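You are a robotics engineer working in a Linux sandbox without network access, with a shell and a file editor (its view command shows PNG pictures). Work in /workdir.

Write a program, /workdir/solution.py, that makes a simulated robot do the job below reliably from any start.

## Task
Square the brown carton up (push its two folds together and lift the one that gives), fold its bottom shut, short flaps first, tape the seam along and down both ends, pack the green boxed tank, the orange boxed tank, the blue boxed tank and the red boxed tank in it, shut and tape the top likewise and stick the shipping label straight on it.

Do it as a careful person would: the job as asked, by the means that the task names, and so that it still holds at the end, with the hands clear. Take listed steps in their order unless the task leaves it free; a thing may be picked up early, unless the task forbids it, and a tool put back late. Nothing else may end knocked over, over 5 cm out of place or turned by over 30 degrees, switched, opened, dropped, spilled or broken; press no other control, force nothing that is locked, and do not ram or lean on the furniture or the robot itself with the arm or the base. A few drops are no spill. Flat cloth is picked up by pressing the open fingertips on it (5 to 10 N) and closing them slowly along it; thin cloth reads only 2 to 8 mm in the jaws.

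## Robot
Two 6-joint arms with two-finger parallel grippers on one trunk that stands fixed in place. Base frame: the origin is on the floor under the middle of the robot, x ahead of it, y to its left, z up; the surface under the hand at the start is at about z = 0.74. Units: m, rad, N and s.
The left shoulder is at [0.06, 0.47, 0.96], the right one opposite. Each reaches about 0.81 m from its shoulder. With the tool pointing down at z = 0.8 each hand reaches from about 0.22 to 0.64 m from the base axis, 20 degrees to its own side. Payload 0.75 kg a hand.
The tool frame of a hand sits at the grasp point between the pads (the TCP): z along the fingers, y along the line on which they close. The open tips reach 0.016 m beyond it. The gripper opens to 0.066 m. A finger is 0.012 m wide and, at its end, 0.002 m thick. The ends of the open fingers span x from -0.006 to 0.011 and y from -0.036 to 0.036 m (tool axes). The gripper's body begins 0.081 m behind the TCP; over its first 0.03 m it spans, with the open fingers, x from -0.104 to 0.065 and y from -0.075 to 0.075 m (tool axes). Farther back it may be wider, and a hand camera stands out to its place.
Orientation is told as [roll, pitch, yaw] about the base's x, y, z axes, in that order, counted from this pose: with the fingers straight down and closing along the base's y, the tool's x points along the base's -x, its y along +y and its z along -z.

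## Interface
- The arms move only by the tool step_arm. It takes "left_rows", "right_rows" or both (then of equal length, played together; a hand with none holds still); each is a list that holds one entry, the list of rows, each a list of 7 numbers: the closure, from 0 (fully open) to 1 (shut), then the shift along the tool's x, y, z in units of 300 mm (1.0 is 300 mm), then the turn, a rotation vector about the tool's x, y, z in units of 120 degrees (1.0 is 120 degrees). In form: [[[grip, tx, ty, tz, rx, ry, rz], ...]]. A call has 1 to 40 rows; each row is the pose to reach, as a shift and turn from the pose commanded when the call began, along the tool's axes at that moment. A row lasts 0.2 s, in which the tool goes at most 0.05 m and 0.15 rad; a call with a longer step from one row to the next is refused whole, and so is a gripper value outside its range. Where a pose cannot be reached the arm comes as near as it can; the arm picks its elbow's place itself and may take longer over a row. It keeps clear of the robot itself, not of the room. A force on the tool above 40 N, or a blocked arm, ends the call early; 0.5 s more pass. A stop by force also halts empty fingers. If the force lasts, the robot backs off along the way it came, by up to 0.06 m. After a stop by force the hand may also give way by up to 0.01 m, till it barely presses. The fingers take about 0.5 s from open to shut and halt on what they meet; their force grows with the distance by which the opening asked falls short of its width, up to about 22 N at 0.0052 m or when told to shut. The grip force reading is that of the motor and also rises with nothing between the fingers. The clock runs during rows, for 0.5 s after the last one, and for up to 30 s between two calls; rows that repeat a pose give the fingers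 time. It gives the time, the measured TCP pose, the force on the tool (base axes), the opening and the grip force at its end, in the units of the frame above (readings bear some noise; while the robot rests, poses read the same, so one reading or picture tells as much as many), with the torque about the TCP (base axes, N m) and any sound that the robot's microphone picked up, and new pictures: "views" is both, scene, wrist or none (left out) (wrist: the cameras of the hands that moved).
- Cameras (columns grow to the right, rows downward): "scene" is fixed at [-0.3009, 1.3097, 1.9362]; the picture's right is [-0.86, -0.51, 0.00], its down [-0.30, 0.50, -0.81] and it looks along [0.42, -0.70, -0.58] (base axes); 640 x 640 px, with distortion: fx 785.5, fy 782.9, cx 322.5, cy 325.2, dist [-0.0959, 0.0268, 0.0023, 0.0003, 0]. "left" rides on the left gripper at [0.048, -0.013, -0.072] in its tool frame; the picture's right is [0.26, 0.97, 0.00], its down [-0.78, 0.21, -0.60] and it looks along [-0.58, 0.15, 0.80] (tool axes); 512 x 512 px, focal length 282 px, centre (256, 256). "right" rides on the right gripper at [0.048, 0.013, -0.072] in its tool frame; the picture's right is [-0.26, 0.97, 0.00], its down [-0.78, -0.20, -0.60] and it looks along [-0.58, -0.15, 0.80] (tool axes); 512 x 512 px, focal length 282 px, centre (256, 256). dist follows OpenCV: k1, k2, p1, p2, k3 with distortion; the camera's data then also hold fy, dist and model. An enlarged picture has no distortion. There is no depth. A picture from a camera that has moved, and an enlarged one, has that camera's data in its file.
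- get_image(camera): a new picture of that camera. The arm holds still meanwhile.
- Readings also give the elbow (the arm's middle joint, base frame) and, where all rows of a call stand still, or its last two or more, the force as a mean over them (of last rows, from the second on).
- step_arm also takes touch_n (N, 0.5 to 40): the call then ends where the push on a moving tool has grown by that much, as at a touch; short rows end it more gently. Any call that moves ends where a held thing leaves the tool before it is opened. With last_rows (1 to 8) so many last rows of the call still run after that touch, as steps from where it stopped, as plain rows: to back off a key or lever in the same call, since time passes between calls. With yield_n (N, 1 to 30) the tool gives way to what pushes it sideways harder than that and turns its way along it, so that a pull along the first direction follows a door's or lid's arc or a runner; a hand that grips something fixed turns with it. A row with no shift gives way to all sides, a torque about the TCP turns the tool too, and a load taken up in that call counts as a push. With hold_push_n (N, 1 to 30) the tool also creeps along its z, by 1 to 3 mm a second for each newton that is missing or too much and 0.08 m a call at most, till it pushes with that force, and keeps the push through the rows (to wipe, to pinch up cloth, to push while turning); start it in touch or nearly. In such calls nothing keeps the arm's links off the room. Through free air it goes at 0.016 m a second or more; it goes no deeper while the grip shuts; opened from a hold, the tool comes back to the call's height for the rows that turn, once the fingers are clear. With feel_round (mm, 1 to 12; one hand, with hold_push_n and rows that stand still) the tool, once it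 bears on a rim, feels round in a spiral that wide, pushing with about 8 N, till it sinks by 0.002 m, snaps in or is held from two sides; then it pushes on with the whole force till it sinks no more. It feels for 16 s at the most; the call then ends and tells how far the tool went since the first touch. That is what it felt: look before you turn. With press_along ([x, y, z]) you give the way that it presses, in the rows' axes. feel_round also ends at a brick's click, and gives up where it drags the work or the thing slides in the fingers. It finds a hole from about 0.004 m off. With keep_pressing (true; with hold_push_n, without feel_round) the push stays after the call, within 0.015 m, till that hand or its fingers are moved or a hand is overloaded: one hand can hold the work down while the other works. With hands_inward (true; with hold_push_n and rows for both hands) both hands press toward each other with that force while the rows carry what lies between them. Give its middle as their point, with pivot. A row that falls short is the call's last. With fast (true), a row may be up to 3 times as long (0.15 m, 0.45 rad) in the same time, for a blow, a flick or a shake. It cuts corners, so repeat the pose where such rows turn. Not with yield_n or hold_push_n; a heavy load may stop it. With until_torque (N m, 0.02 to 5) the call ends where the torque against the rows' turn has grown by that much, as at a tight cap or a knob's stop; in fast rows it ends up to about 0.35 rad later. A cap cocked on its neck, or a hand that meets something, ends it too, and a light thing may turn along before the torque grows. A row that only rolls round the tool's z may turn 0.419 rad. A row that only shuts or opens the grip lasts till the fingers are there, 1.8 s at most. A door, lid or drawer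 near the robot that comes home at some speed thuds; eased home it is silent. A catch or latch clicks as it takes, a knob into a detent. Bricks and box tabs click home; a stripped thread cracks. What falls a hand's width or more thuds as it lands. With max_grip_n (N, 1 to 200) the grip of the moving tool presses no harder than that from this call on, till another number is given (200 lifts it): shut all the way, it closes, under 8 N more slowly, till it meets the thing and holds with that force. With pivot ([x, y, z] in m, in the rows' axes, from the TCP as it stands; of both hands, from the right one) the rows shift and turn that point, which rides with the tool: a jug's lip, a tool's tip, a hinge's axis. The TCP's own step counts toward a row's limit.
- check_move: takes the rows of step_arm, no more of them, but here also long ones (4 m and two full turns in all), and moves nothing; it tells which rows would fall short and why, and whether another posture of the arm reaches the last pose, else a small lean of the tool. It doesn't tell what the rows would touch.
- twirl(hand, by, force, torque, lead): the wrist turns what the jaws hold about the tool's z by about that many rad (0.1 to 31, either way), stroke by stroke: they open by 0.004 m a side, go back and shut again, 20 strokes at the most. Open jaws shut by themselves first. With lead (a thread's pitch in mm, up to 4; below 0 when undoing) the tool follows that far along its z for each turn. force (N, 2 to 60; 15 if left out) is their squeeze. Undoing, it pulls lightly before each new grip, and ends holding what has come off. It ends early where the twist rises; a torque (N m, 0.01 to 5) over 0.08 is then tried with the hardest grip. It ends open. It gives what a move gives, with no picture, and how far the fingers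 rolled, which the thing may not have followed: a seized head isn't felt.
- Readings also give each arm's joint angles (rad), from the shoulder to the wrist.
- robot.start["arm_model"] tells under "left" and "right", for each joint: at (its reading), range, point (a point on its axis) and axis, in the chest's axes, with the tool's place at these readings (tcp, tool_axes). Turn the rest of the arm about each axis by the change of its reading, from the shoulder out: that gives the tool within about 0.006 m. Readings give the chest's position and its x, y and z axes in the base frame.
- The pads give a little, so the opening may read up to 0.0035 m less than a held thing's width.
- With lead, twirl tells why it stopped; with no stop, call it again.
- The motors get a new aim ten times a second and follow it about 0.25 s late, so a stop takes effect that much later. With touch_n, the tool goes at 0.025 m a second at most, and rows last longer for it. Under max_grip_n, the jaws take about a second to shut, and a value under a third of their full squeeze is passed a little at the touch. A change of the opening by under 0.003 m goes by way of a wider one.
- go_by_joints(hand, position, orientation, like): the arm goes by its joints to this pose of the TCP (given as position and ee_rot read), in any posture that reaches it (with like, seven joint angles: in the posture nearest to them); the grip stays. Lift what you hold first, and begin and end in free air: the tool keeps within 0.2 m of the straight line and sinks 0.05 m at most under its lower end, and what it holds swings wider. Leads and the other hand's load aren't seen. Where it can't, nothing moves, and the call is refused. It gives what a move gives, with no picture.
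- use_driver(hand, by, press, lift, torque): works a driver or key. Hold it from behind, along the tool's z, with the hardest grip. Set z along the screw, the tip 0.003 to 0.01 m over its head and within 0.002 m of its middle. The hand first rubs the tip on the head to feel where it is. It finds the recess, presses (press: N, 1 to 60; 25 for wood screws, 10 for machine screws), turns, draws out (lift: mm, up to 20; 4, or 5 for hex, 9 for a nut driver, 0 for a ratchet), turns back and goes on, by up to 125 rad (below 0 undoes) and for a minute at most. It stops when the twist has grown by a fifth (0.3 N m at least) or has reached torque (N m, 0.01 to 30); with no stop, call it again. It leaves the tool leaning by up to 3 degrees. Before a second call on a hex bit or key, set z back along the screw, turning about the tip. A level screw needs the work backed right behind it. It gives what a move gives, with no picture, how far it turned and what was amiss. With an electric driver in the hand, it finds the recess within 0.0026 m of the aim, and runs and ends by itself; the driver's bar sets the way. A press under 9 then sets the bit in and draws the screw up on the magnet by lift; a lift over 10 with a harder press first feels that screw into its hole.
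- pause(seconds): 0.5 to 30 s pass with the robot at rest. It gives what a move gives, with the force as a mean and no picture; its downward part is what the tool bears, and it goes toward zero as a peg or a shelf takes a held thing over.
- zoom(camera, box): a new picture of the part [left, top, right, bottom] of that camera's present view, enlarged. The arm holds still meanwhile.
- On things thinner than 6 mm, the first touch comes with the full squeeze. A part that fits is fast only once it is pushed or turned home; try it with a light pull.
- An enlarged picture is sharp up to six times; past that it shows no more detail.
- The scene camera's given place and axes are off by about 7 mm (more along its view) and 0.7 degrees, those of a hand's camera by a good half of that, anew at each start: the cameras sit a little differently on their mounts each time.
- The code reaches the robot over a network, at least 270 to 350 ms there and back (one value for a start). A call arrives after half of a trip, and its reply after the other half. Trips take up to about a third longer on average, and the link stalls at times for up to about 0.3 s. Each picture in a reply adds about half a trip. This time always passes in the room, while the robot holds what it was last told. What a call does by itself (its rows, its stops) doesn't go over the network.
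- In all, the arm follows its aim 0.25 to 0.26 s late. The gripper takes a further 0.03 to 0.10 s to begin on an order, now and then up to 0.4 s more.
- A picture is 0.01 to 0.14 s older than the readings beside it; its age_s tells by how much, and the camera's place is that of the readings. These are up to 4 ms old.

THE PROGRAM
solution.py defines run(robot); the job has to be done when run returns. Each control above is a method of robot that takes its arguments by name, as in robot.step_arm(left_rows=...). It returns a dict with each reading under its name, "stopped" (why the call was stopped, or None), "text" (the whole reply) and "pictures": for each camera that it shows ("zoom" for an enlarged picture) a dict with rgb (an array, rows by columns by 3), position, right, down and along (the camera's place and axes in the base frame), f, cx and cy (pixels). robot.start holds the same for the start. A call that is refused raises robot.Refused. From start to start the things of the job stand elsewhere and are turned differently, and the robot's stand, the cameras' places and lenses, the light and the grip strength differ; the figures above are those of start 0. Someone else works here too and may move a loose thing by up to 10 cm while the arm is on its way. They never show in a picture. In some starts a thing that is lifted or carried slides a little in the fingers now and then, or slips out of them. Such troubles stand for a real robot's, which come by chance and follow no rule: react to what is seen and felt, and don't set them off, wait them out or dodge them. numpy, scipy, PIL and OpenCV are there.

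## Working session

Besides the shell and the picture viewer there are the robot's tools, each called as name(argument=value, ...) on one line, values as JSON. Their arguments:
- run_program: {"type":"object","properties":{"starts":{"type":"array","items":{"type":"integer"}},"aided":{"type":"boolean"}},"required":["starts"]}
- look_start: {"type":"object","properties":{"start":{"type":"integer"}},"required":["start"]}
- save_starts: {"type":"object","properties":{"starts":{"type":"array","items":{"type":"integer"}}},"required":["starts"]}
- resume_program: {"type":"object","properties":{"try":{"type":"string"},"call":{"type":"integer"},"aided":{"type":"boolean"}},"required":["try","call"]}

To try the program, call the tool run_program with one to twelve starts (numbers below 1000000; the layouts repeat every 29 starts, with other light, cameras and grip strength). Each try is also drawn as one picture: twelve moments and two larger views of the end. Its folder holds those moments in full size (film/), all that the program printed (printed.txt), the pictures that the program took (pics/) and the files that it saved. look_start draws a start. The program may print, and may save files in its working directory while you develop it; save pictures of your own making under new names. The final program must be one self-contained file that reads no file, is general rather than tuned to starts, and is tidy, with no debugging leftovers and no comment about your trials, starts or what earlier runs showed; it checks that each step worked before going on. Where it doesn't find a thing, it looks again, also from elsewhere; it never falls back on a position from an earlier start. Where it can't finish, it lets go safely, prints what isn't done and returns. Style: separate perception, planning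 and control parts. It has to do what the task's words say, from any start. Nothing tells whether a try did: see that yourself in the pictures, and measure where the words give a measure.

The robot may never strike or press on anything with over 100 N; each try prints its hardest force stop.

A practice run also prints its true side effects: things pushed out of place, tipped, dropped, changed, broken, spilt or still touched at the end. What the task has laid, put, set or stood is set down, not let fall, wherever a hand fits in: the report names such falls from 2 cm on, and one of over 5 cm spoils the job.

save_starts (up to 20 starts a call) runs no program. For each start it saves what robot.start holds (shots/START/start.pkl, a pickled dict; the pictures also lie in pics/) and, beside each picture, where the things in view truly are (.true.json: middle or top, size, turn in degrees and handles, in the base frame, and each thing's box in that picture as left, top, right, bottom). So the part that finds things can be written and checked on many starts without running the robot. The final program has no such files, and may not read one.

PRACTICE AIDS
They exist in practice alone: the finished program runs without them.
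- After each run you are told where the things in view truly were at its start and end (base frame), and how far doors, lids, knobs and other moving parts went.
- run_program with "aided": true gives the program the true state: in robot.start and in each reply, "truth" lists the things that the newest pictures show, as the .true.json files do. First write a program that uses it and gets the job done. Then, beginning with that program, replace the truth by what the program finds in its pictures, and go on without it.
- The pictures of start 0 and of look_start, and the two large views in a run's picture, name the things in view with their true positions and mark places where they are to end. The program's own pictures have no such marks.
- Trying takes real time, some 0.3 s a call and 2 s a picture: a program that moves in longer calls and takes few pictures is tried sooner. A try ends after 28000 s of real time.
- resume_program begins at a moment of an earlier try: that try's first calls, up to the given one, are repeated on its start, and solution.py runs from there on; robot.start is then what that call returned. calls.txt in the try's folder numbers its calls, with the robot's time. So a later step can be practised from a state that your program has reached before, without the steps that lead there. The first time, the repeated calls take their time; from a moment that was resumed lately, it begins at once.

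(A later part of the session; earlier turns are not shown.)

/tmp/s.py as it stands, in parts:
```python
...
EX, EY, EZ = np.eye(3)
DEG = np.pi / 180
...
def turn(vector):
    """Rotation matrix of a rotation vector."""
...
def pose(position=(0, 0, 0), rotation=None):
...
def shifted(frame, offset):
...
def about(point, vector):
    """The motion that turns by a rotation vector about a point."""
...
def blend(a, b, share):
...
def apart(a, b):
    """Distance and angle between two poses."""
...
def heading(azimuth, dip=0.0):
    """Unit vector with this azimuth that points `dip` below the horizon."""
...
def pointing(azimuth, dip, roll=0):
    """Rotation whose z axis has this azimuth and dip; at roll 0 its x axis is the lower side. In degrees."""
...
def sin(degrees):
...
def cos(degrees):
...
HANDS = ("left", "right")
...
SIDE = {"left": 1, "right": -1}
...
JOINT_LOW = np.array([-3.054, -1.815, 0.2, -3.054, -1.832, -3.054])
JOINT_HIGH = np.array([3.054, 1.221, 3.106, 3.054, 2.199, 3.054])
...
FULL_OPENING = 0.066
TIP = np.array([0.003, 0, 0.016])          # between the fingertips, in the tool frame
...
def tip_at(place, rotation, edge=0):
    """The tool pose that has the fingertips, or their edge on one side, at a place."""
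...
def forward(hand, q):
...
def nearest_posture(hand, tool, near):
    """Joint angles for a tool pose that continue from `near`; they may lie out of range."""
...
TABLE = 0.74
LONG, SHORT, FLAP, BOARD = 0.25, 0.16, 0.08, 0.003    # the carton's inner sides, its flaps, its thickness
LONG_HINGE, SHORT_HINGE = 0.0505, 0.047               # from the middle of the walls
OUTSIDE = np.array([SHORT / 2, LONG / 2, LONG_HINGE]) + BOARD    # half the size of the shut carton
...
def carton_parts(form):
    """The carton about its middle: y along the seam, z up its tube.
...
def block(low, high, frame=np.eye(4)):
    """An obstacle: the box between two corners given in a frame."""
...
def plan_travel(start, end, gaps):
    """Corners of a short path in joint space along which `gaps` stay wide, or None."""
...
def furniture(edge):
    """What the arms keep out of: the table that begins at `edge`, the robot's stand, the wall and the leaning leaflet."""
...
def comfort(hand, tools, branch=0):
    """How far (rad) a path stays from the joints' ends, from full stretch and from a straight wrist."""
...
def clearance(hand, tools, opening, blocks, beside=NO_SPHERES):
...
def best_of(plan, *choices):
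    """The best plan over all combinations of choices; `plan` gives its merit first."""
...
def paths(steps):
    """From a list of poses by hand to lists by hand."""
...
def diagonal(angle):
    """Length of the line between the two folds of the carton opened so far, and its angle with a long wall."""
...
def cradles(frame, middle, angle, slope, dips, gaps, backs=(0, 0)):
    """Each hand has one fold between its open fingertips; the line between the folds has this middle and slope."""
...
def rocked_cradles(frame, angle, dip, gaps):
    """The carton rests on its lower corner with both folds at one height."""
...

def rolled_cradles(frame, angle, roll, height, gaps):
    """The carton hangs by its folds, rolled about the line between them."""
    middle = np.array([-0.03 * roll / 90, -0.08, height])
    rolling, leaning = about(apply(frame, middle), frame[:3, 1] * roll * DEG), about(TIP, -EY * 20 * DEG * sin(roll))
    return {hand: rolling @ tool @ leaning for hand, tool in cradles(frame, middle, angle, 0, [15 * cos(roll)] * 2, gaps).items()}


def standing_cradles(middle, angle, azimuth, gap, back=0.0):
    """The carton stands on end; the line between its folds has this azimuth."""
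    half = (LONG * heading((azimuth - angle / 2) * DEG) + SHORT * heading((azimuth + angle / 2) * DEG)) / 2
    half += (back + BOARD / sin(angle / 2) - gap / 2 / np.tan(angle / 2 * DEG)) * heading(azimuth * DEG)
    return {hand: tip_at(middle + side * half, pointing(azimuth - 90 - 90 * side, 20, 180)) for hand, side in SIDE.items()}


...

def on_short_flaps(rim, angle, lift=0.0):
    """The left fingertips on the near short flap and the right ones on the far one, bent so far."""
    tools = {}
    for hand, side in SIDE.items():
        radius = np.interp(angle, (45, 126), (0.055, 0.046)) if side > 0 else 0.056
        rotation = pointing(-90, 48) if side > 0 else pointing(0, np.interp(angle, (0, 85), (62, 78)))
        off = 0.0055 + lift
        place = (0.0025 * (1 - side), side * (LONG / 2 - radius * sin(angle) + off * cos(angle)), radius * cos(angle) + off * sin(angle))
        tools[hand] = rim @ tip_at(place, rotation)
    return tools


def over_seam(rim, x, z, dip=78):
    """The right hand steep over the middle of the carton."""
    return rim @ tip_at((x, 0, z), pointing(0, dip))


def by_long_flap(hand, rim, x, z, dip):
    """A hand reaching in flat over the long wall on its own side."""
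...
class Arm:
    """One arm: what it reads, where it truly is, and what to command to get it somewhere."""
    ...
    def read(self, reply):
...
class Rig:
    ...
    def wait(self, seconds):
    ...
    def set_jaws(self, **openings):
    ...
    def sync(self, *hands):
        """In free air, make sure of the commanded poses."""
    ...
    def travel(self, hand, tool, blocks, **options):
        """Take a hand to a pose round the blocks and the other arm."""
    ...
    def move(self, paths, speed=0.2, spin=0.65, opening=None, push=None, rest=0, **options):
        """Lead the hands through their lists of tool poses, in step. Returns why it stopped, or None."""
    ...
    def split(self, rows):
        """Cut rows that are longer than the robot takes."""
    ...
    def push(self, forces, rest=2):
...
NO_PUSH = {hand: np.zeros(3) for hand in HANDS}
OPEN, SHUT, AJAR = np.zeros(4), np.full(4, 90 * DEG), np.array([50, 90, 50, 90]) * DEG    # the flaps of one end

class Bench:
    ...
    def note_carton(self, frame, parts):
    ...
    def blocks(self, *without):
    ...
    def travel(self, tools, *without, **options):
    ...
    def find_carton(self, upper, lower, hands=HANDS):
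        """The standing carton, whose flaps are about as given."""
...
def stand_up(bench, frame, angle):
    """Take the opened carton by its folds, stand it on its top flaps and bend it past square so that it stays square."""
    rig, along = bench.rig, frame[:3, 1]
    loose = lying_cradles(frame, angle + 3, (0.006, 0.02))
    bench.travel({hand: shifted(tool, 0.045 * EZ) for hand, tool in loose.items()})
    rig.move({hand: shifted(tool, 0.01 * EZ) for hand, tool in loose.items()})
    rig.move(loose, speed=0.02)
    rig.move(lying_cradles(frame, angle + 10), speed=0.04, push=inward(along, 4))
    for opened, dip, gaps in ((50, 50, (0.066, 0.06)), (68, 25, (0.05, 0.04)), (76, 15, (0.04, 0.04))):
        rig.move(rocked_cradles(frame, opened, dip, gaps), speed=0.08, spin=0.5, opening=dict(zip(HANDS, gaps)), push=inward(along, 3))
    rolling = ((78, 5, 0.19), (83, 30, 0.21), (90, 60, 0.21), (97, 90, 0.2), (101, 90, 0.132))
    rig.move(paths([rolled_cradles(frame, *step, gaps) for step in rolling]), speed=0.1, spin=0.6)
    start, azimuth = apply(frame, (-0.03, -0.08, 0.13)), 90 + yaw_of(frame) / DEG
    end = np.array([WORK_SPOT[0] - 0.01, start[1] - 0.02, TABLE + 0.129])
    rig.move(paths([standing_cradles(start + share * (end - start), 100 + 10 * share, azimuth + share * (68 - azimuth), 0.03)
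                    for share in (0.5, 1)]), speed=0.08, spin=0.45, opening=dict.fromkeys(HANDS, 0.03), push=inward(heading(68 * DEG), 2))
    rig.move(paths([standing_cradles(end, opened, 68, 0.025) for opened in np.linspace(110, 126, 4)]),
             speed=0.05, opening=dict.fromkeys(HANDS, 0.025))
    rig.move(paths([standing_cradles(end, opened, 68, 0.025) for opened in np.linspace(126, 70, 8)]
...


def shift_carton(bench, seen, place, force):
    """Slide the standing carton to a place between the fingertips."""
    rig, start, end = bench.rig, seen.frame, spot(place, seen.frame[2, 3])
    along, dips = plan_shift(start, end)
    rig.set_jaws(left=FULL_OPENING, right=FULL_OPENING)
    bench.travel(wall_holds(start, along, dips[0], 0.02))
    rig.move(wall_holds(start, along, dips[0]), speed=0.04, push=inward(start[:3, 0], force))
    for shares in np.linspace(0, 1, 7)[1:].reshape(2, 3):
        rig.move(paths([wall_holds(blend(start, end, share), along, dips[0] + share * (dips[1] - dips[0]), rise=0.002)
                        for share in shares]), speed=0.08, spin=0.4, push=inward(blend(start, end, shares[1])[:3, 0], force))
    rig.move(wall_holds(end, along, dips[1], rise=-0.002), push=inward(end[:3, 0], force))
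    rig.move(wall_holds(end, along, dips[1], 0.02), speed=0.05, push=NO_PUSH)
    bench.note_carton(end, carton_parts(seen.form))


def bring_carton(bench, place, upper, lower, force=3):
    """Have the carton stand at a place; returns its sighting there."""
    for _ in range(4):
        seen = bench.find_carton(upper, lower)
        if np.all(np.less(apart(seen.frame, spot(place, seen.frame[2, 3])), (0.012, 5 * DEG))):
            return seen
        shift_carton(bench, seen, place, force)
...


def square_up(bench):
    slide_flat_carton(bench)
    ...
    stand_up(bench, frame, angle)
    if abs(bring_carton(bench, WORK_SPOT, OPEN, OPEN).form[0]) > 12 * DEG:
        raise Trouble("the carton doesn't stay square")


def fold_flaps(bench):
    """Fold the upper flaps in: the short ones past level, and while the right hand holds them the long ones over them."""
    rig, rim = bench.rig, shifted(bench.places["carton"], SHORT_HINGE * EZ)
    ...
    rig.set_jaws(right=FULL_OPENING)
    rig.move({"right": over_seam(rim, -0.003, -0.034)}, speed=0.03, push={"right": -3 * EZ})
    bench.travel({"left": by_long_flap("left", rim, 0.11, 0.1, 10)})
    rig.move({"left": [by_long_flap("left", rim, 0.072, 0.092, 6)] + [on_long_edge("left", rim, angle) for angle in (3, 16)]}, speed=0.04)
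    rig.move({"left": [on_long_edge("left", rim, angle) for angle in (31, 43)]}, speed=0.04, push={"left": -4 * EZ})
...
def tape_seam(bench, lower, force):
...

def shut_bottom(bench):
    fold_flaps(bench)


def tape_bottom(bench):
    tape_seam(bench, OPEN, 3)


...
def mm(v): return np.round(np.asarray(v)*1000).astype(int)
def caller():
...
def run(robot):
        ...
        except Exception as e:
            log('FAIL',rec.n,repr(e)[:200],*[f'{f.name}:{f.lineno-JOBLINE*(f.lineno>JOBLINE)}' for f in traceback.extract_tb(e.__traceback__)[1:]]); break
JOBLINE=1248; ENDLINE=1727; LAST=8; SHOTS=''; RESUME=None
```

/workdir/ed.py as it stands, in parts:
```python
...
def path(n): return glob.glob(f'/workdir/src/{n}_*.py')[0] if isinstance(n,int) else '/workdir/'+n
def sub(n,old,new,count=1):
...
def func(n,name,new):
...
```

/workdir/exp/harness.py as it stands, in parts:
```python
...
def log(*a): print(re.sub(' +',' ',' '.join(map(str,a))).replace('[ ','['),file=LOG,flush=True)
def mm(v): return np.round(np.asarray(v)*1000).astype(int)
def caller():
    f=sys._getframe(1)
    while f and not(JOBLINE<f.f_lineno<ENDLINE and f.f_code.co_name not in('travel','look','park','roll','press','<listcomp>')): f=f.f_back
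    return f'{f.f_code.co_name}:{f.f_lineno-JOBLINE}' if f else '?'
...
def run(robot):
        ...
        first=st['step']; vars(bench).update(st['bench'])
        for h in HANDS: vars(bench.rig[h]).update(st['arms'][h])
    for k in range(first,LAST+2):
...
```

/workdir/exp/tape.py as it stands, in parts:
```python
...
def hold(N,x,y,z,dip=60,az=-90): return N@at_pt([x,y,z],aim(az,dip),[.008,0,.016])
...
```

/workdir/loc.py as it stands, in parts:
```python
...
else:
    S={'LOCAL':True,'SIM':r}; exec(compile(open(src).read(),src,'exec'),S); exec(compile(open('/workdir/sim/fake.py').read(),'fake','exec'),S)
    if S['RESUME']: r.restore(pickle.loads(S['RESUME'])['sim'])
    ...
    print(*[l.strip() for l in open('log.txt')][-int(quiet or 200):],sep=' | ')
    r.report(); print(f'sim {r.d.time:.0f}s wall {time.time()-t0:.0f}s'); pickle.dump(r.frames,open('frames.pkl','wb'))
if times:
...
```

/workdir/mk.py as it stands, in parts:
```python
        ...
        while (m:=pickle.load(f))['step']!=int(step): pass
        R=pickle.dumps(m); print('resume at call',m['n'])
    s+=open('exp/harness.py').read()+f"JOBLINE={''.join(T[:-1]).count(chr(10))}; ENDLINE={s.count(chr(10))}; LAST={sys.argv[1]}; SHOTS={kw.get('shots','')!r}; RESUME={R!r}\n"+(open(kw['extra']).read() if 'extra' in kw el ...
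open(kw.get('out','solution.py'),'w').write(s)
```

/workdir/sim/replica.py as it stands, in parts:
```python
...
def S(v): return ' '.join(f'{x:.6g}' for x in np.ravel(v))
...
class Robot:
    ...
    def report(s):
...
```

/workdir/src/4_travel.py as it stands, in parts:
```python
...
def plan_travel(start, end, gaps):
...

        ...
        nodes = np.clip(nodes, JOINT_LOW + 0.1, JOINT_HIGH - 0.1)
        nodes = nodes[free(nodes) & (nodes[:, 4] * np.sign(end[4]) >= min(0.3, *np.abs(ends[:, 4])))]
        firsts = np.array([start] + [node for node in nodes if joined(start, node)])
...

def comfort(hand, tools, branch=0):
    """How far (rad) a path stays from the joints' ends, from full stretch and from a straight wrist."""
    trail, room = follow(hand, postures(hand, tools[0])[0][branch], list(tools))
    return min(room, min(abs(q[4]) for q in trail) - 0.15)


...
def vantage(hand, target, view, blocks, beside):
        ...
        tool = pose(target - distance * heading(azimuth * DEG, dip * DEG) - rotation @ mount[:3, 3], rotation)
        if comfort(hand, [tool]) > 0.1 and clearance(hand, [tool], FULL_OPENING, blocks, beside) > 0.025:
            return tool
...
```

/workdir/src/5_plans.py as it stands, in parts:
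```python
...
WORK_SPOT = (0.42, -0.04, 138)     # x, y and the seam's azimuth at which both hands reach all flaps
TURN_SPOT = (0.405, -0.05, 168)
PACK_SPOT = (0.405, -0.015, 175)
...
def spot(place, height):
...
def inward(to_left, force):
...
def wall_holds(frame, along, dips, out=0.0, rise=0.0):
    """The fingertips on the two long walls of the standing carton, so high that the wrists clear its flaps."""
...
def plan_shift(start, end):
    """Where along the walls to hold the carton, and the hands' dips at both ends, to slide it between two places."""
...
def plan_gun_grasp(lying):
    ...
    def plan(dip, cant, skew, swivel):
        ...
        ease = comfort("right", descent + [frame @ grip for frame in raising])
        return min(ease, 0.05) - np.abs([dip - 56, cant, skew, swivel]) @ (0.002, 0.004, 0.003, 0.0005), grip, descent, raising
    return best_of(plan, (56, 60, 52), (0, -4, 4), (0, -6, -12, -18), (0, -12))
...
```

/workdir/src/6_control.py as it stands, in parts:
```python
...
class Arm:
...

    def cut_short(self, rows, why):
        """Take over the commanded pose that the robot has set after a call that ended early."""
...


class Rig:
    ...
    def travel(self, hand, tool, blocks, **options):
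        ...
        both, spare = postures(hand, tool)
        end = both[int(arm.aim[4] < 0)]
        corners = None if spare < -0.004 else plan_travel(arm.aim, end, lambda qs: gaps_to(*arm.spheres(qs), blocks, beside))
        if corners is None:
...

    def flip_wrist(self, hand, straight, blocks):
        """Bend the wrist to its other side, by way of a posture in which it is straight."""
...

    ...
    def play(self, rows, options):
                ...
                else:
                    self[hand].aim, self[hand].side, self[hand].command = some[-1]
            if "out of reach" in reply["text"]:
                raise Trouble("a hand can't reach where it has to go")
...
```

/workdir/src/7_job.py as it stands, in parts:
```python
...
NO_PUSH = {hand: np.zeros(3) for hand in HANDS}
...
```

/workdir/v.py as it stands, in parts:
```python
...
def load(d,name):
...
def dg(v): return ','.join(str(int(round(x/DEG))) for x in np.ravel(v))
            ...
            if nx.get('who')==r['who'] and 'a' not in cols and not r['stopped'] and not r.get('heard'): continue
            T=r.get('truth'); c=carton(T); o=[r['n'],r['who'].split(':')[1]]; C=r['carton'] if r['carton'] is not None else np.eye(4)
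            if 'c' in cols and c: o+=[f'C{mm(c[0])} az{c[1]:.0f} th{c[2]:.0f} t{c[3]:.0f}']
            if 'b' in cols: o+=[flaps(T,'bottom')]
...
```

```bash
cd /workdir && grep -l waited runs/*/log.txt; grep -l aligned runs/*/log.txt; f=$(grep -l waited runs/*/log.txt | tail -1); tail -n 12 $f | cut -c1-150;  for f in $(grep -l aligned runs/*/log.txt); do grep -h -E "^[0-9]* ?(over|released|squeezed|aligned)" $f | cut -c1-170; done; python3 - <<'E'
import sys; sys.argv=['']; from v import *
r=load('runs/053_start0','rec')[111]; print([t for t in r['truth'] if 'wall' in t['name']][0]); print(r['text'])
E
```

```text
runs/029_start0/log.txt
runs/033_start0/log.txt
runs/034_start0/log.txt
runs/035_start0/log.txt
runs/043_start0/log.txt
28 61s 125 th 132.9 - 0 - 0 | 0 0 1 0 [322  -8 872] -132.0 90 l[416  92 868] F[-3  4  3] r[ 395 -101  868] F[ 2 -1 -3]
29 63s released th 90.7 - 0 0 0 | - 0 1 0 [333  22 871] -114.0 90 l[376 159 868] F[ 2 -2 -4] r[ 444 -169  870] F[-6 -1  3]
30 66s 125 th 129.3 - 0 - 0 | 0 0 1 0 [327   6 871] -136.0 90 l[416  93 868] F[-3  4  3] r[ 395 -100  867] F[ 5  0 -4]
31 77s waited th 129.8 - 0 - 0 | 0 0 1 0 [327   6 872] -137.0 90 l[416  93 868] F[-3  4  3] r[ 395 -100  867] F[ 5  0 -4]
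32 79s released th 95.9 0 0 - 0 | 0 0 - 0 [338  29 871] -120.0 90 l[375 157 870] F[ 2 -2 -4] r[ 444 -168  870] F[-6 -1  3]
33 82s 140 th 135.0 0 0 - 0 | 0 0 - 0 [341  20 871] -151.0 90 l[435  79 869] F[-2  8  3] r[390 -86 868] F[ 2 -4 -3]
34 85s released th 97.6 0 0 - 0 | 0 0 - 0 [344  33 871] -125.0 90 l[376 158 868] F[ 2 -2 -4] r[ 445 -169  868] F[-5  0  2]
35 88s 150 th 135.0 0 - 0 0 | 0 - 0 0 [369  43 871] -167.0 90 l[446  68 870] F[-3 11  4] r[389 -75 867] F[ -2 -11  -1]
36 88s shot th 135.0 0 - 0 0 | 0 - 0 0 [369  44 871] -167.0 90
37 92s released th 99.4 0 - 0 0 | 0 - 0 0 [387  71 871] -153.0 90 l[377 159 869] F[ 2 -2 -4] r[ 444 -168  869] F[-6  0  2]
38 92s shot th 99.4 0 - 0 0 | 0 - 0 0 [387  71 871] -153.0 90
MARK square 38
{'name': 'brown carton back wall', 'centre': [0.438, -0.113, 0.871], 'moves': 'turns', 'axis': [0.0, 0.0, 1.0], 'pivot': [0.325, -0.166, 0.871], 'now': 99.1, 'shut_open': [90.0, 0.0]}
time: 216.2
left_position: [0.3182, 0.0173, 0.9115]
left_ee_rot: [0.024, -0.513, -1.134]
left_ft_force: [-5.0, 7.4, -0.3]
left_wrist_torque: [0.02, 0.0, 0.03]
left_width: 0.0654
left_grasp_force: 0.0
left_joint angles: [1.044, 0.34, 0.0, 1.705, 0.038, 0.583, -0.112]
left_elbow: [0.1389, 0.3351, 1.223]
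right_position: [0.4031, -0.1404, 0.9104]
right_ee_rot: [-0.042, -0.463, 2.081]
right_ft_force: [-2.1, -4.4, 0.8]
right_wrist_torque: [-0.03, 0.01, 0.09]
right_width: 0.0654
right_grasp_force: 0.1
right_joint angles: [0.579, 0.426, 0.0, 1.557, 0.508, 1.133, -1.705]
right_elbow: [0.209, -0.3729, 1.2089]
left joints allow a turn about the tool's z of: [2.967, -3.142]
right joints allow a turn about the tool's z of: [4.712, -1.222]
chest position: [-0.0001, -0.0, 0.9598]
chest axes: [[1.0, 0.0, 0.0], [0.0, 1.0, 0.0], [0.0, 0.0, 1.0]]
```

```bash
cd /workdir && for f in runs/033_start0 runs/034_start0 runs/035_start0 runs/043_start0; do echo $f; grep -h -E " (over|released|squeezed|aligned|ready|45|creased|trapped|shut) " $f/log.txt | cut -c1-130 | sed 's/  */ /g'; done
```

```text
runs/033_start0
27 57s over th 127.1 . | -21 -2 6 - [333 41 867] -176.0 88 l[471 40 920] F[-9 11 27] r[312 -91 865] F[-4 -4 2]
28 60s released th 100.2 4 0 0 - | -5 -1 1 - [376 54 901] -148.0 77 l[497 127 910] F[-5 4 23] r[ 300 -178 866] F[ 1 1 -5]
30 66s squeezed th 95.2 0 3 0 - | 5 1 1 - [425 -56 904] -72.0 75 l[401 88 896] F[ 2 -2 0] r[ 545 -177 875] F[-5 -2 1]
34 76s aligned th 90.1 -2 1 0 0 | 4 1 -1 - [361 -20 903] -127.0 76 l[463 79 901] F[-3 12 13] r[ 347 -149 873] F[ 2 -2 -5]
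runs/034_start0
26 53s over th 135.0 -1 3 -1 0 | 1 0 - -1 [409 -49 813] -153.0 35 l[481 53 880] F[-1 9 0] r[322 -90 878] F[ -7 -10 4]
27 56s released th 58.9 0 1 - 0 | - 0 0 -1 [465 11 759] -131.0 7 l[486 125 878] F[-6 2 0] r[ 306 -173 877] F[ 2 2 -4]
29 59s squeezed th 70.3 - 11 -1 0 | - 2 0 1 [484 -10 748] -72.0 2 l[398 56 883] F[-4 4 0] r[ 550 -181 889] F[ 0 -4 1]
33 67s aligned th 52.2 - 1 -1 0 | - 1 0 1 [428 67 764] -112.0 10 l[430 125 893] F[-7 3 3] r[ 409 -132 870] F[ 2 2 -5]
36 80s ready th 72.6 - 1 -1 - | - 1 0 1 [387 93 742] -132.0 0 l[ 513 213 1005] F[-2 1 0] r[ 460 -173 979] F[-4 -6 -2]
37 83s 45 th 72.6 - 1 -1 - | 1 1 0 1 [387 93 742] -132.0 0 l[495 156 965] F[14 -6 1] r[ 516 -108 972] F[-5 -5 -1]
44 107s trapped th 72.6 - 1 -1 0 | - 1 0 1 [387 93 742] -132.0 0 l[366 120 990] F[11 -7 -1] r[ 526 -117 959] F[3 2 0]
48 118s shut th 72.6 - 1 -1 - | - 1 0 1 [387 93 742] -132.0 0 l[371 113 975] F[ 2 -1 2] r[ 463 -197 930] F[6 5 0]
50 125s over seam th 72.6 - 1 -1 - | - 1 0 1 [387 93 742] -132.0 0 l[361 118 971] F[ 9 -6 -2] r[ 461 -197 929] F[4 4 0]
runs/035_start0
28 56s over th 134.3 . | 0 0 - 0 [327 30 871] -175.0 90 l[464 40 881] F[-5 5 2] r[320 -88 878] F[-4 -4 3]
29 58s released th 91.9 - 0 0 0 | - 0 0 0 [350 48 871] -155.0 90 l[484 126 879] F[-7 2 2] r[ 303 -173 874] F[ 2 2 -4]
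31 62s squeezed th 93.0 . | -2 - 1 - [357 43 871] -155.0 90 l[356 51 880] F[-9 14 7] r[ 433 -107 883] F[ 8 -7 -1]
35 69s aligned th 87.5 . | 0 - 0 - [433 35 871] 156.0 90 l[443 61 880] F[ 6 -4 -3] r[ 345 -140 878] F[ 2 2 -4]
38 84s ready th 87.5 . | - 0 - 0 [433 35 871] 156.0 90 l[261 22 981] F[ 1 -2 2] r[ 558 -108 986] F[-8 -6 -2]
39 87s 45 th 86.3 0 28 0 32 | - 0 - 0 [433 27 871] 158.0 90 l[305 -7 969] F[-6 7 2] r[492 -86 972] F[8 1 0]
46 104s trapped th 92.1 22 88 -1 88 | 0 - 1 - [393 20 871] -178.0 90 l[344 -5 990] F[6 4 0] r[400 -42 896] F[ 0 -3 3]
50 115s shut th 89.4 4 60 -1 81 | 0 - - 0 [390 -22 871] -150.0 90 l[353 2 934] F[0 0 1] r[386 -60 932] F[-4 -2 2]
52 118s over seam th 89.4 4 60 -1 82 | 0 - - 0 [390 -23 871] -150.0 90 l[338 -33 936] F[ 0 -1 1] r[386 -60 932] F[-4 -2 2]
runs/043_start0
64 154s squeezed th 87.6 53 89 44 89 | 7 0 0 - [436 53 871] 159.0 90 l[434 63 881] F[-5 10 0] r[ 371 -107 879] F[ -7 -10 -1]
67 158s aligned th 87.9 53 89 44 89 | 7 - 0 0 [465 16 871] 140.0 90 l[478 42 885] F[-4 2 0] r[ 356 -146 882] F[ 3 4 -1]
```

```bash
cd /workdir && python3 - <<'E'
from ed import *
sub('mk.py',"        R=pickle.dumps(m)","        if 'at' in kw: m.update(n=int(kw['at']),mid=True)\n        R=pickle.dumps(m)")
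sub('exp/harness.py',"        for h in HANDS: vars(bench.rig[h]).update(st['arms'][h])","""        for h,a in bench.rig.arms.items():
            vars(a).update(st['arms'][h])
            if st.get('mid'): a.read(robot.start); a.aim=a.q; a.unsure=True; a.command=forward(h,a.reading)""")
E
cat > exp/x1.py <<'E'
def probe(bench):
    rig=bench.rig; F=spot((.402,-.037,206),.8705); bench.places['carton']=F; along,dips=plan_shift(F,spot(WORK_SPOT,.8705)); rig.sync(*HANDS); log(along,dips)
    for out in(.012,.008,.004,.002,0,-.002,-.004,-.006): rig.move({'right':wall_holds(F,along,dips[0],out)['right']},speed=.01)
    F=shifted(F,.006*F[:3,0])
    for out in(.008,.004,.002,0,-.002): rig.move({'left':wall_holds(F,along,dips[0],out)['left']},speed=.01)
    for f in(1,2,3,5,8,10): rig.push(inward(F[:3,0],f))
    E=spot(WORK_SPOT,.8705)
    for s in np.linspace(0,1,11)[1:]: rig.move(wall_holds(blend(F,E,s),along,dips[0]+s*(dips[1]-dips[0]),rise=.003),speed=.08,spin=.4,push=inward(blend(F,E,s)[:3,0],7))
    rig.move(wall_holds(E,along,dips[1],.02),speed=.02,push=NO_PUSH)
STEPS=(0,('',probe))
E
./mk.py 1 from=053_start0:1 at=111 extra=exp/x1.py
```

```text
resume at call 111
```

resume_program(try="053_start0", call=111, aided=true)

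```text
start 0: the program ran to its end; ended at 258 s after 32 calls; force stops 0; side effects: none; picture: runs/054_start0/film.png
truly, at the start (base frame, m): brown carton middle [0.44, 0.07, 0.742], turned -90.0 degrees; boxed tank middle [0.35, 0.275, 0.761], turned 3.0 degrees; brown carton inside top [0.395, 0.07, 0.823], turned -90.0 degrees; boxed tank middle [0.32, 0.394, 0.761], turned 75.0 degrees; boxed tank middle [0.482, 0.33, 0.761], turned 173.0 degrees; boxed tank middle [0.459, 0.461, 0.761], turned 29.0 degrees; shipping label middle [0.555, -0.45, 0.815], turned -90.0 degrees; brown carton back bottom flap middle [0.349, -0.09, 0.751], turned to 0.0 degrees (shut 90.0, open 0.0); brown carton front bottom flap middle [0.349, 0.07, 0.742], turned to 0.0 degrees (shut 90.0, open 0.0); brown carton left bottom flap middle [0.353, 0.115, 0.748], turned to 0.0 degrees (shut 90.0, open 0.0); brown carton back wall middle [0.44, -0.09, 0.751], turned to 178.0 degrees (shut 90.0, open 0.0); brown carton left wall middle [0.44, 0.115, 0.748], turned to 2.0 degrees (shut 90.0, open 0.0); brown carton back top flap middle [0.531, -0.09, 0.751], turned to 0.0 degrees (shut 90.0, open 0.0); brown carton front top flap middle [0.531, 0.07, 0.742], turned to 0.0 degrees (shut 90.0, open 0.0); brown carton left top flap middle [0.527, 0.115, 0.748], turned to 0.0 degrees (shut 90.0, open 0.0); spray mask middle [0.375, 0.62, 0.754], turned -89.0 degrees
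truly, at the end (base frame, m): brown carton middle [0.478, -0.015, 0.871], turned 134.0 degrees; boxed tank middle [0.349, 0.276, 0.761], turned 3.0 degrees; brown carton inside top [0.42, -0.072, 0.916], turned 134.0 degrees; boxed tank middle [0.32, 0.394, 0.761], turned 75.0 degrees; boxed tank middle [0.482, 0.33, 0.761], turned 173.0 degrees; boxed tank middle [0.459, 0.461, 0.761], turned 29.0 degrees; shipping label middle [0.555, -0.45, 0.815], turned -90.0 degrees; brown carton back wall middle [0.318, -0.047, 0.871], turned to 123.8 degrees (shut 90.0, open 0.0); brown carton back bottom flap middle [0.318, -0.047, 0.963], turned to 0.0 degrees (shut 90.0, open 0.0); brown carton front bottom flap middle [0.478, -0.015, 0.963], turned to 0.1 degrees (shut 90.0, open 0.0); brown carton back top flap middle [0.318, -0.047, 0.78], turned to 0.0 degrees (shut 90.0, open 0.0); brown carton right wall middle [0.31, 0.06, 0.871], turned to 56.2 degrees (shut 90.0, open 0.0); brown carton right bottom flap middle [0.311, 0.06, 0.959], turned to 0.1 degrees (shut 90.0, open 0.0); brown carton front top flap middle [0.478, -0.015, 0.78], turned to 0.1 degrees (shut 90.0, open 0.0); brown carton left wall middle [0.486, -0.122, 0.871], turned to 56.2 degrees (shut 90.0, open 0.0); brown carton left bottom flap middle [0.486, -0.122, 0.959], turned to 0.0 degrees (shut 90.0, open 0.0)
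truly, parts that move: brown carton back bottom flap turns from 90 (shut) to 0 (open) degrees: 0 at the start, 0 to 0 on the way, 0 at the end; brown carton front bottom flap turns from 90 (shut) to 0 (open) degrees: 0 at the start, 0 to 0.2 on the way, 0.1 at the end; brown carton left bottom flap turns from 90 (shut) to 0 (open) degrees: 0 at the start, 0 to 0 on the way, 0 at the end; brown carton back wall turns from 90 (shut) to 0 (open) degrees: 178 at the start, 49 to 178 on the way, 123.8 at the end; brown carton left wall turns from 90 (shut) to 0 (open) degrees: 2 at the start, 2 to 131 on the way, 56.2 at the end; brown carton back top flap turns from 90 (shut) to 0 (open) degrees: 0 at the start, 0 to 0.1 on the way, 0 at the end; brown carton front top flap turns from 90 (shut) to 0 (open) degrees: 0 at the start, 0 to 0.1 on the way, 0.1 at the end; brown carton left top flap turns from 90 (shut) to 0 (open) degrees: 0 at the start, 0 to 0 on the way, 0 at the end
```

```bash
cd /workdir && sed -i "s/r\['who'\].split(':')\[1\]/r['who'].split(':')[-1]/; s/th{c\[2\]:.0f} t/th{c[2]:.1f} t/" v.py && ./v.py log 054 && ./v.py calls 054:0 '' cta | sed 's/,871//; s/ t0//; s/ ? / /'
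```

```text
0 | S1@111 | 0.05 [[62 62] | [62 62]] | S2@143
112 C410,-37 az206 th90.7 L110,52,24 R-108,49,25  
113 C410,-37 az206 th90.7 L109,52,25 R-109,48,26  
114 C410,-37 az206 th90.7 L109,52,26 R-100,48,26  
115 C410,-37 az206 th90.7 L109,52,26 R-96,49,26  
116 C410,-37 az206 th90.7 L108,52,27 R-93,49,26  
117 C410,-37 az206 th90.7 L108,52,27 R-91,49,25  
118 C410,-37 az206 th90.4 L108,52,27 R-89,48,26  
119 C408,-37 az206 th89.1 L108,53,27 R-87,49,25  
120 C406,-35 az206 th87.8 L108,53,27 R-86,48,25  
121 C404,-34 az206 th86.7 L107,53,28 R-83,48,26  
122 C404,-34 az206 th86.4 L101,51,24 R-83,48,26  
123 C404,-34 az206 th86.3 L98,50,24 R-83,48,26  
124 C403,-34 az206 th86.1 L95,50,24 R-83,48,26  
125 C403,-34 az206 th85.9 L94,50,24 R-83,48,26  
126 C404,-34 az206 th84.8 L93,50,23 R-83,48,26  
127 C405,-35 az206 th79.2 L91,49,24 R-83,48,26  
128 C403,-34 az206 th71.5 L90,49,25 R-79,49,26  
129 C402,-34 az206 th65.8 L87,50,27 R-75,50,26  
130 C401,-31 az207 th56.9 L84,49,29 R-67,53,26  
131 C395,-28 az208 th48.3 L81,49,31 R-57,56,28  
132 C391,-28 az208 th42.2 L78,48,34 R-48,60,27  
133 C391,-30 az204 th48.8 L88,43,34 R-54,66,29  
134 C392,-30 az199 th49.5 L90,33,34 R-52,72,30  
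135 C393,-32 az192 th49.9 L92,24,32 R-47,76,31  
136 C394,-33 az186 th50.3 L92,15,32 R-41,80,32  
137 C396,-34 az178 th50.4 L91,5,32 R-35,82,34  
138 C396,-36 az169 th50.5 L88,-5,31 R-29,83,33  
139 C396,-38 az159 th50.2 L81,-14,30 R-20,84,34  
140 C397,-38 az151 th48.6 L75,-24,30 R-12,81,36  
141 C398,-36 az145 th45.9 L68,-34,30 R-3,78,34  
142 C400,-36 az138 th44.5 L59,-42,30 R5,75,34  
143 C398,-31 az134 th56.2 L75,-95,26 R-5,103,25  
```

```bash
cd /workdir && ./v.py calls 053:3 87-95 ctfwa; python3 - <<'E'
import sys; sys.argv=['']; from v import *
R=load('runs/053_start3','rec')
for n in(89,91): r=R[n-1]; print(r['stopped'],dg(r['left_joint angles']),dg(r['right_joint angles']),len(r['args']['left_rows'][0]),[l for l in r['text'].split('\n') if not re.match('(left_|right_|chest|time)',l)])
R=load('runs/053_start0','rec'); r=R[93]; print(dg(r['left_joint angles']),dg(r['right_joint angles']))
E
./v.py shots 053:3 87-95 300 4
```

```text
87 156 C477,-13,862 az95 th79.0 t90 L5,71,136 w40.4 F1,5,4 R1,-223,125 w41.0 F-4,-5,3  
89 158 C462,-15,938 az259 th90.2 t61 L-7,60,215 w40.6 F-3,3,1 R-14,-216,202 w40.2 F-5,-2,1 stopped in row 8 (right hand): the held thing left 
91 158 C440,-24,874 az241 th113.0 t1 L-16,26,183 w41.0 F-5,3,31 R-39,-206,132 w40.3 F-3,-3,3  
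93 161 C437,-48,869 az211 th115.7 t1 L28,-22,180 w32.2 F-7,10,25 R-150,-179,125 w30.2 F3,1,-4  
95 163 C442,-39,869 az204 th124.0 t2 L37,-28,179 w29.3 F1,10,26 R-148,-155,126 w24.3 F-11,-8,6  
stopped in row 8 (right hand): the held thing left the tool; the commanded pose is now the measured one 21,23,0,109,94,60,-13 16,32,0,96,81,72,-9 19 ["left joints allow a turn about the tool's z of: [2.793, -3.316]", "right joints allow a turn about the tool's z of: [3.142, -2.793]", 'stopped in row 8 (right hand): the held thing left the tool; the commanded pose is now the measured one']
None 26,30,0,107,100,60,42 18,37,0,101,82,69,45 13 ["left joints allow a turn about the tool's z of: [3.665, -2.269]", "right joints allow a turn about the tool's z of: [2.269, -3.84]"]
24,33,0,110,95,58,40 20,30,0,115,92,62,35
5 pictures
```

View /tmp/m.png

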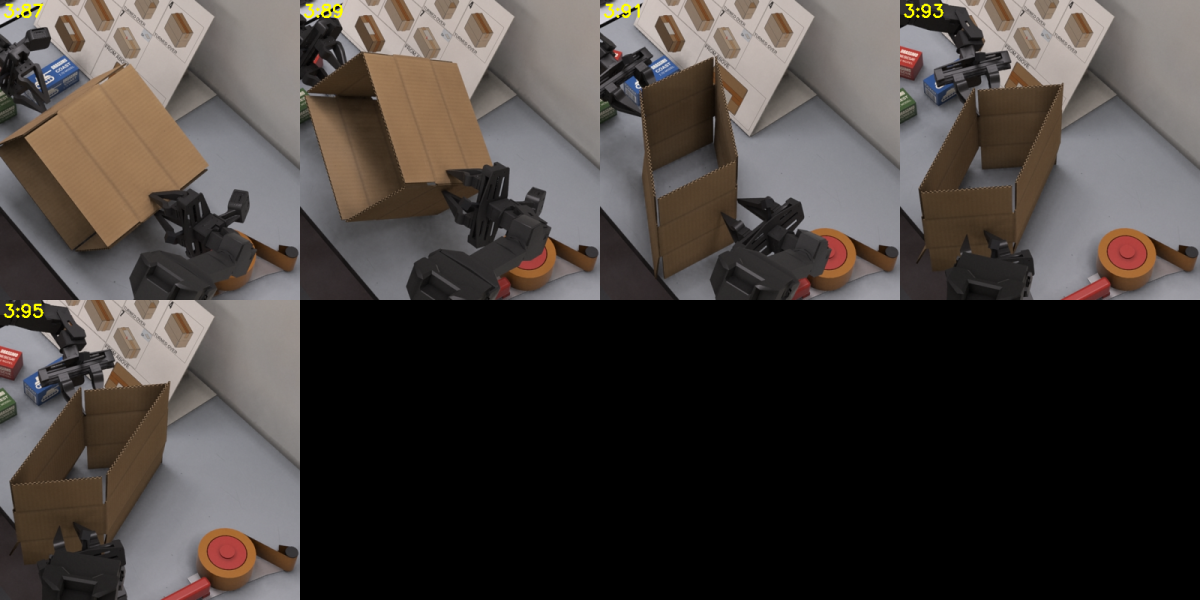

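```bash
cd /workdir && python3 - <<'E'
from ed import *
func(5,'standing_cradles','')
func(5,'rolled_cradles','''
def rolled_cradles(middle, angle, roll, back=0.0):
    """The carton hangs by its folds, rolled about the line between them, which is the y axis of `middle`."""
    dips = 15 * cos(roll) + np.array([-1, 1]) * (angle / 2 - diagonal(angle)[1]) * sin(roll)
    tools = cradles(middle @ about(0 * EZ, roll * DEG * EY), 0 * EZ, angle, 0, dips, (FULL_OPENING,) * 2, (back, back))
    return {hand: tool @ about(TIP, -EY * 20 * DEG * sin(roll)) for hand, tool in tools.items()}
''')
func(5,'wall_holds','''
def on_wall(frame, hold, out=0.0, rise=0.0):
    """Both fingertips on a wall of the standing carton; hold: the wall's azimuth, the hand's dip and its lean to the side."""
    azimuth, dip, lean = hold
    normal = heading(azimuth * DEG)
    rotation = turn(normal * lean * DEG) @ pointing(azimuth + 180, dip)
    return frame @ tip_at(normal * (OUTSIDE + out) + (0.008 + rise) * EZ, rotation, -1)
''')
func(5,'plan_shift','''
def plan_shift(start, end, blocks):
    """The two hands' holds on opposite walls with which the carton is best slid between two places."""
    def one(hand, *hold):
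        tools = [on_wall(blend(start, end, share), hold, out) for share, out in ((0, 0.02), (0, 0), (0.5, 0), (1, 0), (1, 0.02))]
        return min(comfort(hand, tools), 10 * clearance(hand, tools, FULL_OPENING, blocks), 0.15) - 0.001 * (abs(hold[2]) - hold[1]), hold

    def both(azimuth):
        merits, holds = zip(*(max(one(hand, azimuth + 90 - 90 * side, dip, lean) for dip in (20, 32, 44) for lean in range(-60, 61, 20))
                              for hand, side in SIDE.items()))
        return min(merits), *holds
    return dict(zip(HANDS, best_of(both, (0, 90))))
''')
func(5,'on_short_flaps','''
def on_short_flaps(rim, angle, lift=0.0):
    """The fingertips on the two short flaps, bent so far. The right hand comes from the side where its flap faces away."""
    tools = {}
    for hand, side in SIDE.items():
        radius, rotation, off = np.interp(angle, (45, 126), (0.055, 0.046)), pointing(-90 * side, 48), 0.0055 + lift
        if faces_away(rim) and side < 0:
            radius, rotation = 0.056, pointing(0, np.interp(angle, (0, 85), (62, 78)))
        place = (0.002, side * (LONG / 2 - radius * sin(angle) + off * cos(angle)), radius * cos(angle) + off * sin(angle))
        tools[hand] = rim @ tip_at(place, rotation)
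    return tools


def faces_away(rim):
    return rim[0, 1] < -0.3
''')
s=open(path(7)).read(); a=s.index('    for opened, dip, gaps in'); b=s.index('def shift_carton')
open(path(7),'w').write(s[:a]+'''    for opened, dip, *gaps in ((50, 50, 0.066, 0.06), (68, 25, 0.05, 0.04), (76, 15, 0.04, 0.04), (84, 15, 0.052, 0.052), (92, 15, 0.066, 0.066)):
        rig.move(rocked_cradles(frame, opened, dip, gaps), speed=0.08, spin=0.5, opening=dict(zip(HANDS, gaps)), push=inward(along, 3))
    start, place = frame @ pose((0, -0.08, 0)), (np.clip(bench.edge + 0.12, 0.39, 0.45), -0.05)
    end = pose((*place, TABLE), start[:3, :3])
    rolling = ((94, 5, 0.2), (98, 30, 0.22), (104, 60, 0.22), (109, 85, 0.175), (111, 90, 0.15), (113, 90, 0.131))
    rig.move(paths([rolled_cradles(shifted(blend(start, end, roll / 90), height * EZ), opened, roll) for opened, roll, height in rolling]),
             speed=0.1, spin=0.6, push=inward(along, 4))
    middle = spot((*place, 100), TABLE + 0.13)
    rig.move(paths([rolled_cradles(blend(shifted(end, 0.131 * EZ), middle, share), 113 + 17 * share, 90) for share in (0.5, 1)]),
             speed=0.05, push=inward(middle[:3, 1], 4))
    rig.move(paths([rolled_cradles(middle, opened, 90, back) for opened, back in ((115, 0), (100, 0), (90, 0), (90, 0.045))]),
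             speed=0.04, push=NO_PUSH)
    bench.note_carton(spot((*place, 68), TABLE + LONG_HINGE + FLAP), carton_parts(np.zeros(9)))


'''+s[b:])
func(7,'shift_carton','''
def shift_carton(bench, seen, place, force):
    """Slide the standing carton to a place between the fingertips."""
    rig, start, end = bench.rig, seen.frame, spot(place, seen.frame[2, 3])
    holds = plan_shift(start, end, bench.blocks("carton"))

    def go(share, push, speed=0.08, **where):
        frame = blend(start, end, share)
        rig.move({hand: on_wall(frame, hold, **where) for hand, hold in holds.items()}, speed=speed, spin=0.4,
                 push=inward(frame[:3, :3] @ heading(holds["left"][0] * DEG), push))

    rig.set_jaws(left=FULL_OPENING, right=FULL_OPENING)
    bench.travel({hand: on_wall(start, hold, 0.02) for hand, hold in holds.items()})
    go(0, 0, 0.04)
    go(0, force)
    for share in np.linspace(0, 1, 2 + int(apart(start, end)[1] / 0.3))[1:]:
        go(share, force, rise=0.002)
    go(1, force, rise=-0.002)
    go(1, 0, 0.05, out=0.02)
    bench.note_carton(end, carton_parts(seen.form))
''')
sub(7,"upper, lower, force=3):","upper, lower, force=6):"); sub(7,"tape_seam(bench, OPEN, 3)","tape_seam(bench, OPEN, 6)")
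sub(7,"abs(bring_carton(bench, WORK_SPOT, OPEN, OPEN).form[0])","abs(bench.find_carton(OPEN, OPEN).form[0])")
s=open(path(7)).read(); a=s.index('def fold_flaps'); b=s.index('    rig.move({"right": over_seam(rim, -0.003')
open(path(7),'w').write(s[:a]+'''def crease_short_flaps(bench):
    """Bend the upper short flaps in past level, so that they stay nearly flat."""
    rig, rim = bench.rig, shifted(bench.places["carton"], SHORT_HINGE * EZ)
    rig.set_jaws(left=FULL_OPENING, right=0 if faces_away(rim) else FULL_OPENING)
    bench.travel(on_short_flaps(rim, 0, 0.028))
    rig.move(paths([on_short_flaps(rim, *step) for step in ((0, 0.008), (20, 0.002), (45, 0))]), speed=0.05)
    rig.move(paths([on_short_flaps(rim, angle) for angle in (65, 85, 105, 126)]), speed=0.05, push={hand: -4 * EZ for hand in HANDS})
    rig.wait(7)
    rig.move(paths([on_short_flaps(rim, *step) for step in ((100, 0), (70, 0), (60, 0.01), (60, 0.07))]), speed=0.08, push=NO_PUSH)
    rig.set_jaws(right=FULL_OPENING)


def fold_long_flaps(bench):
    """Fold the upper long flaps over the short ones, which the right hand holds down till the first one covers them."""
    rig, rim = bench.rig, shifted(bench.places["carton"], SHORT_HINGE * EZ)
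    rig.set_jaws(left=0)
    bench.travel({"right": over_seam(rim, 0, 0.11), "left": by_long_flap("left", rim, 0.13, 0.1, 10)})
    rig.move({"right": over_seam(rim, 0, 0.01)}, speed=0.08)
'''+s[b:])
sub(7,'''    bench.travel({"left": by_long_flap("left", rim, 0.11, 0.1, 10)})\n''','')
func(7,'shut_bottom','''
def shut_bottom(bench):
    crease_short_flaps(bench)
    bring_carton(bench, WORK_SPOT, CREASED, OPEN)
    fold_long_flaps(bench)
''')
sub(7,"    fold_flaps(bench)\n","    crease_short_flaps(bench)\n    bring_carton(bench, WORK_SPOT, CREASED, SHUT, 8)\n    fold_long_flaps(bench)\n")
sub(7,"OPEN, SHUT, AJAR = np.zeros(4), np.full(4, 90 * DEG), np.array([50, 90, 50, 90]) * DEG ","OPEN, CREASED, AJAR, SHUT = np.tile([(0, 0), (0, 75), (50, 75), (90, 90)], 2) * DEG ")
E
./mk.py 8 out=/tmp/s.py && (./loc.py 0 & ./loc.py 8; wait)
```

```text
STEP 0 call 0 0s | seen 9s [440 70] 0 [2] | STEP 1 call 4 9s | seen 15s [442 69] 0 [2] | seen 52s [441 54] 0 [22] | FAIL 36 Trouble("the left hand can't reach where it has to go") square_up:210 stand_up:163 move:1152 rows_for:1049 72s
CONTACTS left.finger0~table@27.7-59.4 left.finger1~table@27.7-27.7 right.finger1~table@28.7-33.2 feeder~gun.roller@28.8-31.8
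MOVED carton 240 gun 10
sim 72s wall 7s
STEP 0 call 0 0s | seen 9s [447 10] 3 [2] | STEP 1 call 4 9s | seen 30s [451 4] 0 [2] | seen 65s [451 -11] 0 [22] | seen 101s [439 -67] 71 [4 0 0 0 0 0 0 0 0] | STEP 2 call 45 101s | seen 124s [439 -69] 71 [-1 0 89 0 91 0 0 0 0] | seen 152s [420 -38] 139 [-1 0 89 0 91 0 0 0 0] | STEP 3 call 84 207s | seen 219s [415 -42] 140 [-1 69 90 68 91 0 0 0 0] | FAIL 140 Trouble("the left hand can't reach where it has to go") tape_bottom:347 tape_seam:336 park:38 travel:35 travel:1133 move:1152 rows_for:1049 333s
CONTACTS left.finger1~table@41.5-41.6 left.finger0~table@41.5-72.8 right.finger1~table@42.5-45.4 left.finger0~tank.green@70.4-72.8 left~WHIRL@137.8-138.1 carton.front-bottom~right.cam@165.3-173.4 carton~gun.roller@258.7-321.9 carton~gun.roll@324.4-327.8
MOVED carton 193 gun 693 green 13
sim 333s wall 36s
```

```bash
cd /workdir && python3 - <<'E'
from ed import *
sub('exp/harness.py',"            log('FAIL',rec.n,","""            tb=e.__traceback__
            while tb.tb_next: tb=tb.tb_next
            V=tb.tb_frame.f_locals
            if 'after' in V: log('q',(V['q']/DEG).round(),(V['after']/DEG).round(),mm(V['spare']))
            log('FAIL',rec.n,""")
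open('sim/fake.py','a').write('''
TIGHT={}
_rows=Arm.rows_for
def rows_for(s,tools,push):
    R=_rows(s,tools,push); w=caller().split(':')[-1]
    for q,_,_ in R:
        room=np.minimum(q-JOINT_LOW,JOINT_HIGH-q)/DEG
        for k,v,lim in [('s',abs(q[4])/DEG,12),('far',room[2] if q[2]<1 else 99,20)]+[(f'q{j+1}',room[j],8) for j in(0,1,3,4,5)]:
            if v<lim: TIGHT[w,s.hand[0],k]=min(v,TIGHT.get((w,s.hand[0],k),99))
    return R
Arm.rows_for=rows_for
''')
sub('loc.py',"    r.report();","    print('TIGHT',*[f'{a}{b}.{c}={v:.0f}' for (a,b,c),v in S['TIGHT'].items()]); r.report();")
E
./mk.py 8 out=/tmp/s.py && (./loc.py 0 q=2 & ./loc.py 8 q=2; wait) | grep -v -E "^(CONT|MOV|sim)"
```

```text
q [-48. 27. 123. -161. 41. -10.] [-53. 27. 123. -177. 40. -2.] 268 | FAIL 36 Trouble("the left hand can't reach where it has to go") square_up:210 stand_up:163 move:1152 rows_for:43 rows_for:1049 72s
TIGHT ?r.far=10
q [7. -16. 97. -157. -89. -174.] [8. -17. 98. -165. -89. -176.] 165 | FAIL 140 Trouble("the left hand can't reach where it has to go") tape_bottom:347 tape_seam:336 park:38 travel:35 travel:1133 move:1152 rows_for:43 rows_for:1049 333s
TIGHT 177l.s=0 56l.q4=4 56l.q6=4 230l.q4=4 230l.q6=4 231l.q4=7 231l.q5=7 234l.q5=8 263r.q6=5 265r.q6=5 267r.q6=8 271r.q6=5 303l.q4=8 304l.q4=8
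```

```bash
cd /workdir && python3 - <<'E'
from ed import *
sub(4,"min(abs(q[4]) for q in trail) - 0.15)","min(q[4] for q in trail) - 0.1)")
sub(4,"def comfort(hand, tools, branch=0):","def comfort(hand, tools):"); sub(4,"[0][branch]","[0][0]")
sub(4,"(nodes[:, 4] * np.sign(end[4]) >= min(0.3, *np.abs(ends[:, 4])))","(nodes[:, 4] >= min(0.3, *ends[:, 4]))")
sub(4,"comfort(hand, [tool]) > 0.1 ","comfort(hand, [tool]) > 0.15 ")
sub(5,"min(ease, 0.05)","min(ease, 0.1)")
sub(6,"""        end = both[int(arm.aim[4] < 0)]\n""",""); sub(6,"plan_travel(arm.aim, end,","plan_travel(arm.aim, both[0],")
func(6,'flip_wrist','')
sub(6,"""                    self[hand].aim, self[hand].side, self[hand].command = some[-1]
""","""                    self[hand].arrive(*some[-1])
""")
sub(6,"    def cut_short(",'''    def arrive(self, aim, side, command):
        """Note a reached row; with the wrist nearly straight the robot may have chosen its other posture."""
        self.aim, self.side, self.command = nearest_posture(self.hand, forward(self.hand, aim), self.q)[0], side, command

    def cut_short(''')
sub(5,"np.array([-1, 1]) * (angle / 2","np.array([-0.6, 1]) * (angle / 2")
sub(7,"""    middle = spot((*place, 100), TABLE + 0.13)
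""","""    middle = spot((*place, 92), TABLE + 0.13)
""")
sub(7,"""[rolled_cradles(middle, opened, 90, back) for opened, back in ((115, 0), (100, 0), (90, 0), (90, 0.045))]),
             speed""","""[rolled_cradles(spot((*place, azimuth), TABLE + 0.13), opened, 90, back)
                    for opened, azimuth, back in ((115, 98, 0), (100, 102, 0), (90, 102, 0), (90, 102, 0.045))]), speed""")
sub(7,"spot((*place, 68)","spot((*place, 70)")
E
cat > /tmp/d2.py <<'E'
import sys,time; sys.path.insert(0,'/workdir/exp')
from recs import *
def best_of(plan,*c): r=[plan(*x) for x in product(*c)]; print(*[(round(float(a),2),*b) for a,*b in r]); return r[0][1:]
for a,b,z in(((.39,-.06,70),WORK_SPOT,.87),((.44,-.06,70),WORK_SPOT,.87),(WORK_SPOT,TURN_SPOT,.87),(PACK_SPOT,WORK_SPOT,.7935),((.44,-.06,132),WORK_SPOT,.7935)):
    t=time.time(); plan_shift(spot(a,z),spot(b,z),furniture(.245)+[block((.3,.19,.74),(.6,.5,.782)),block((.35,-.4,.74),(.7,-.22,.797))])
print(time.time()-t)
E
python3 /tmp/d2.py
```

```text
0.1325845718383789
```

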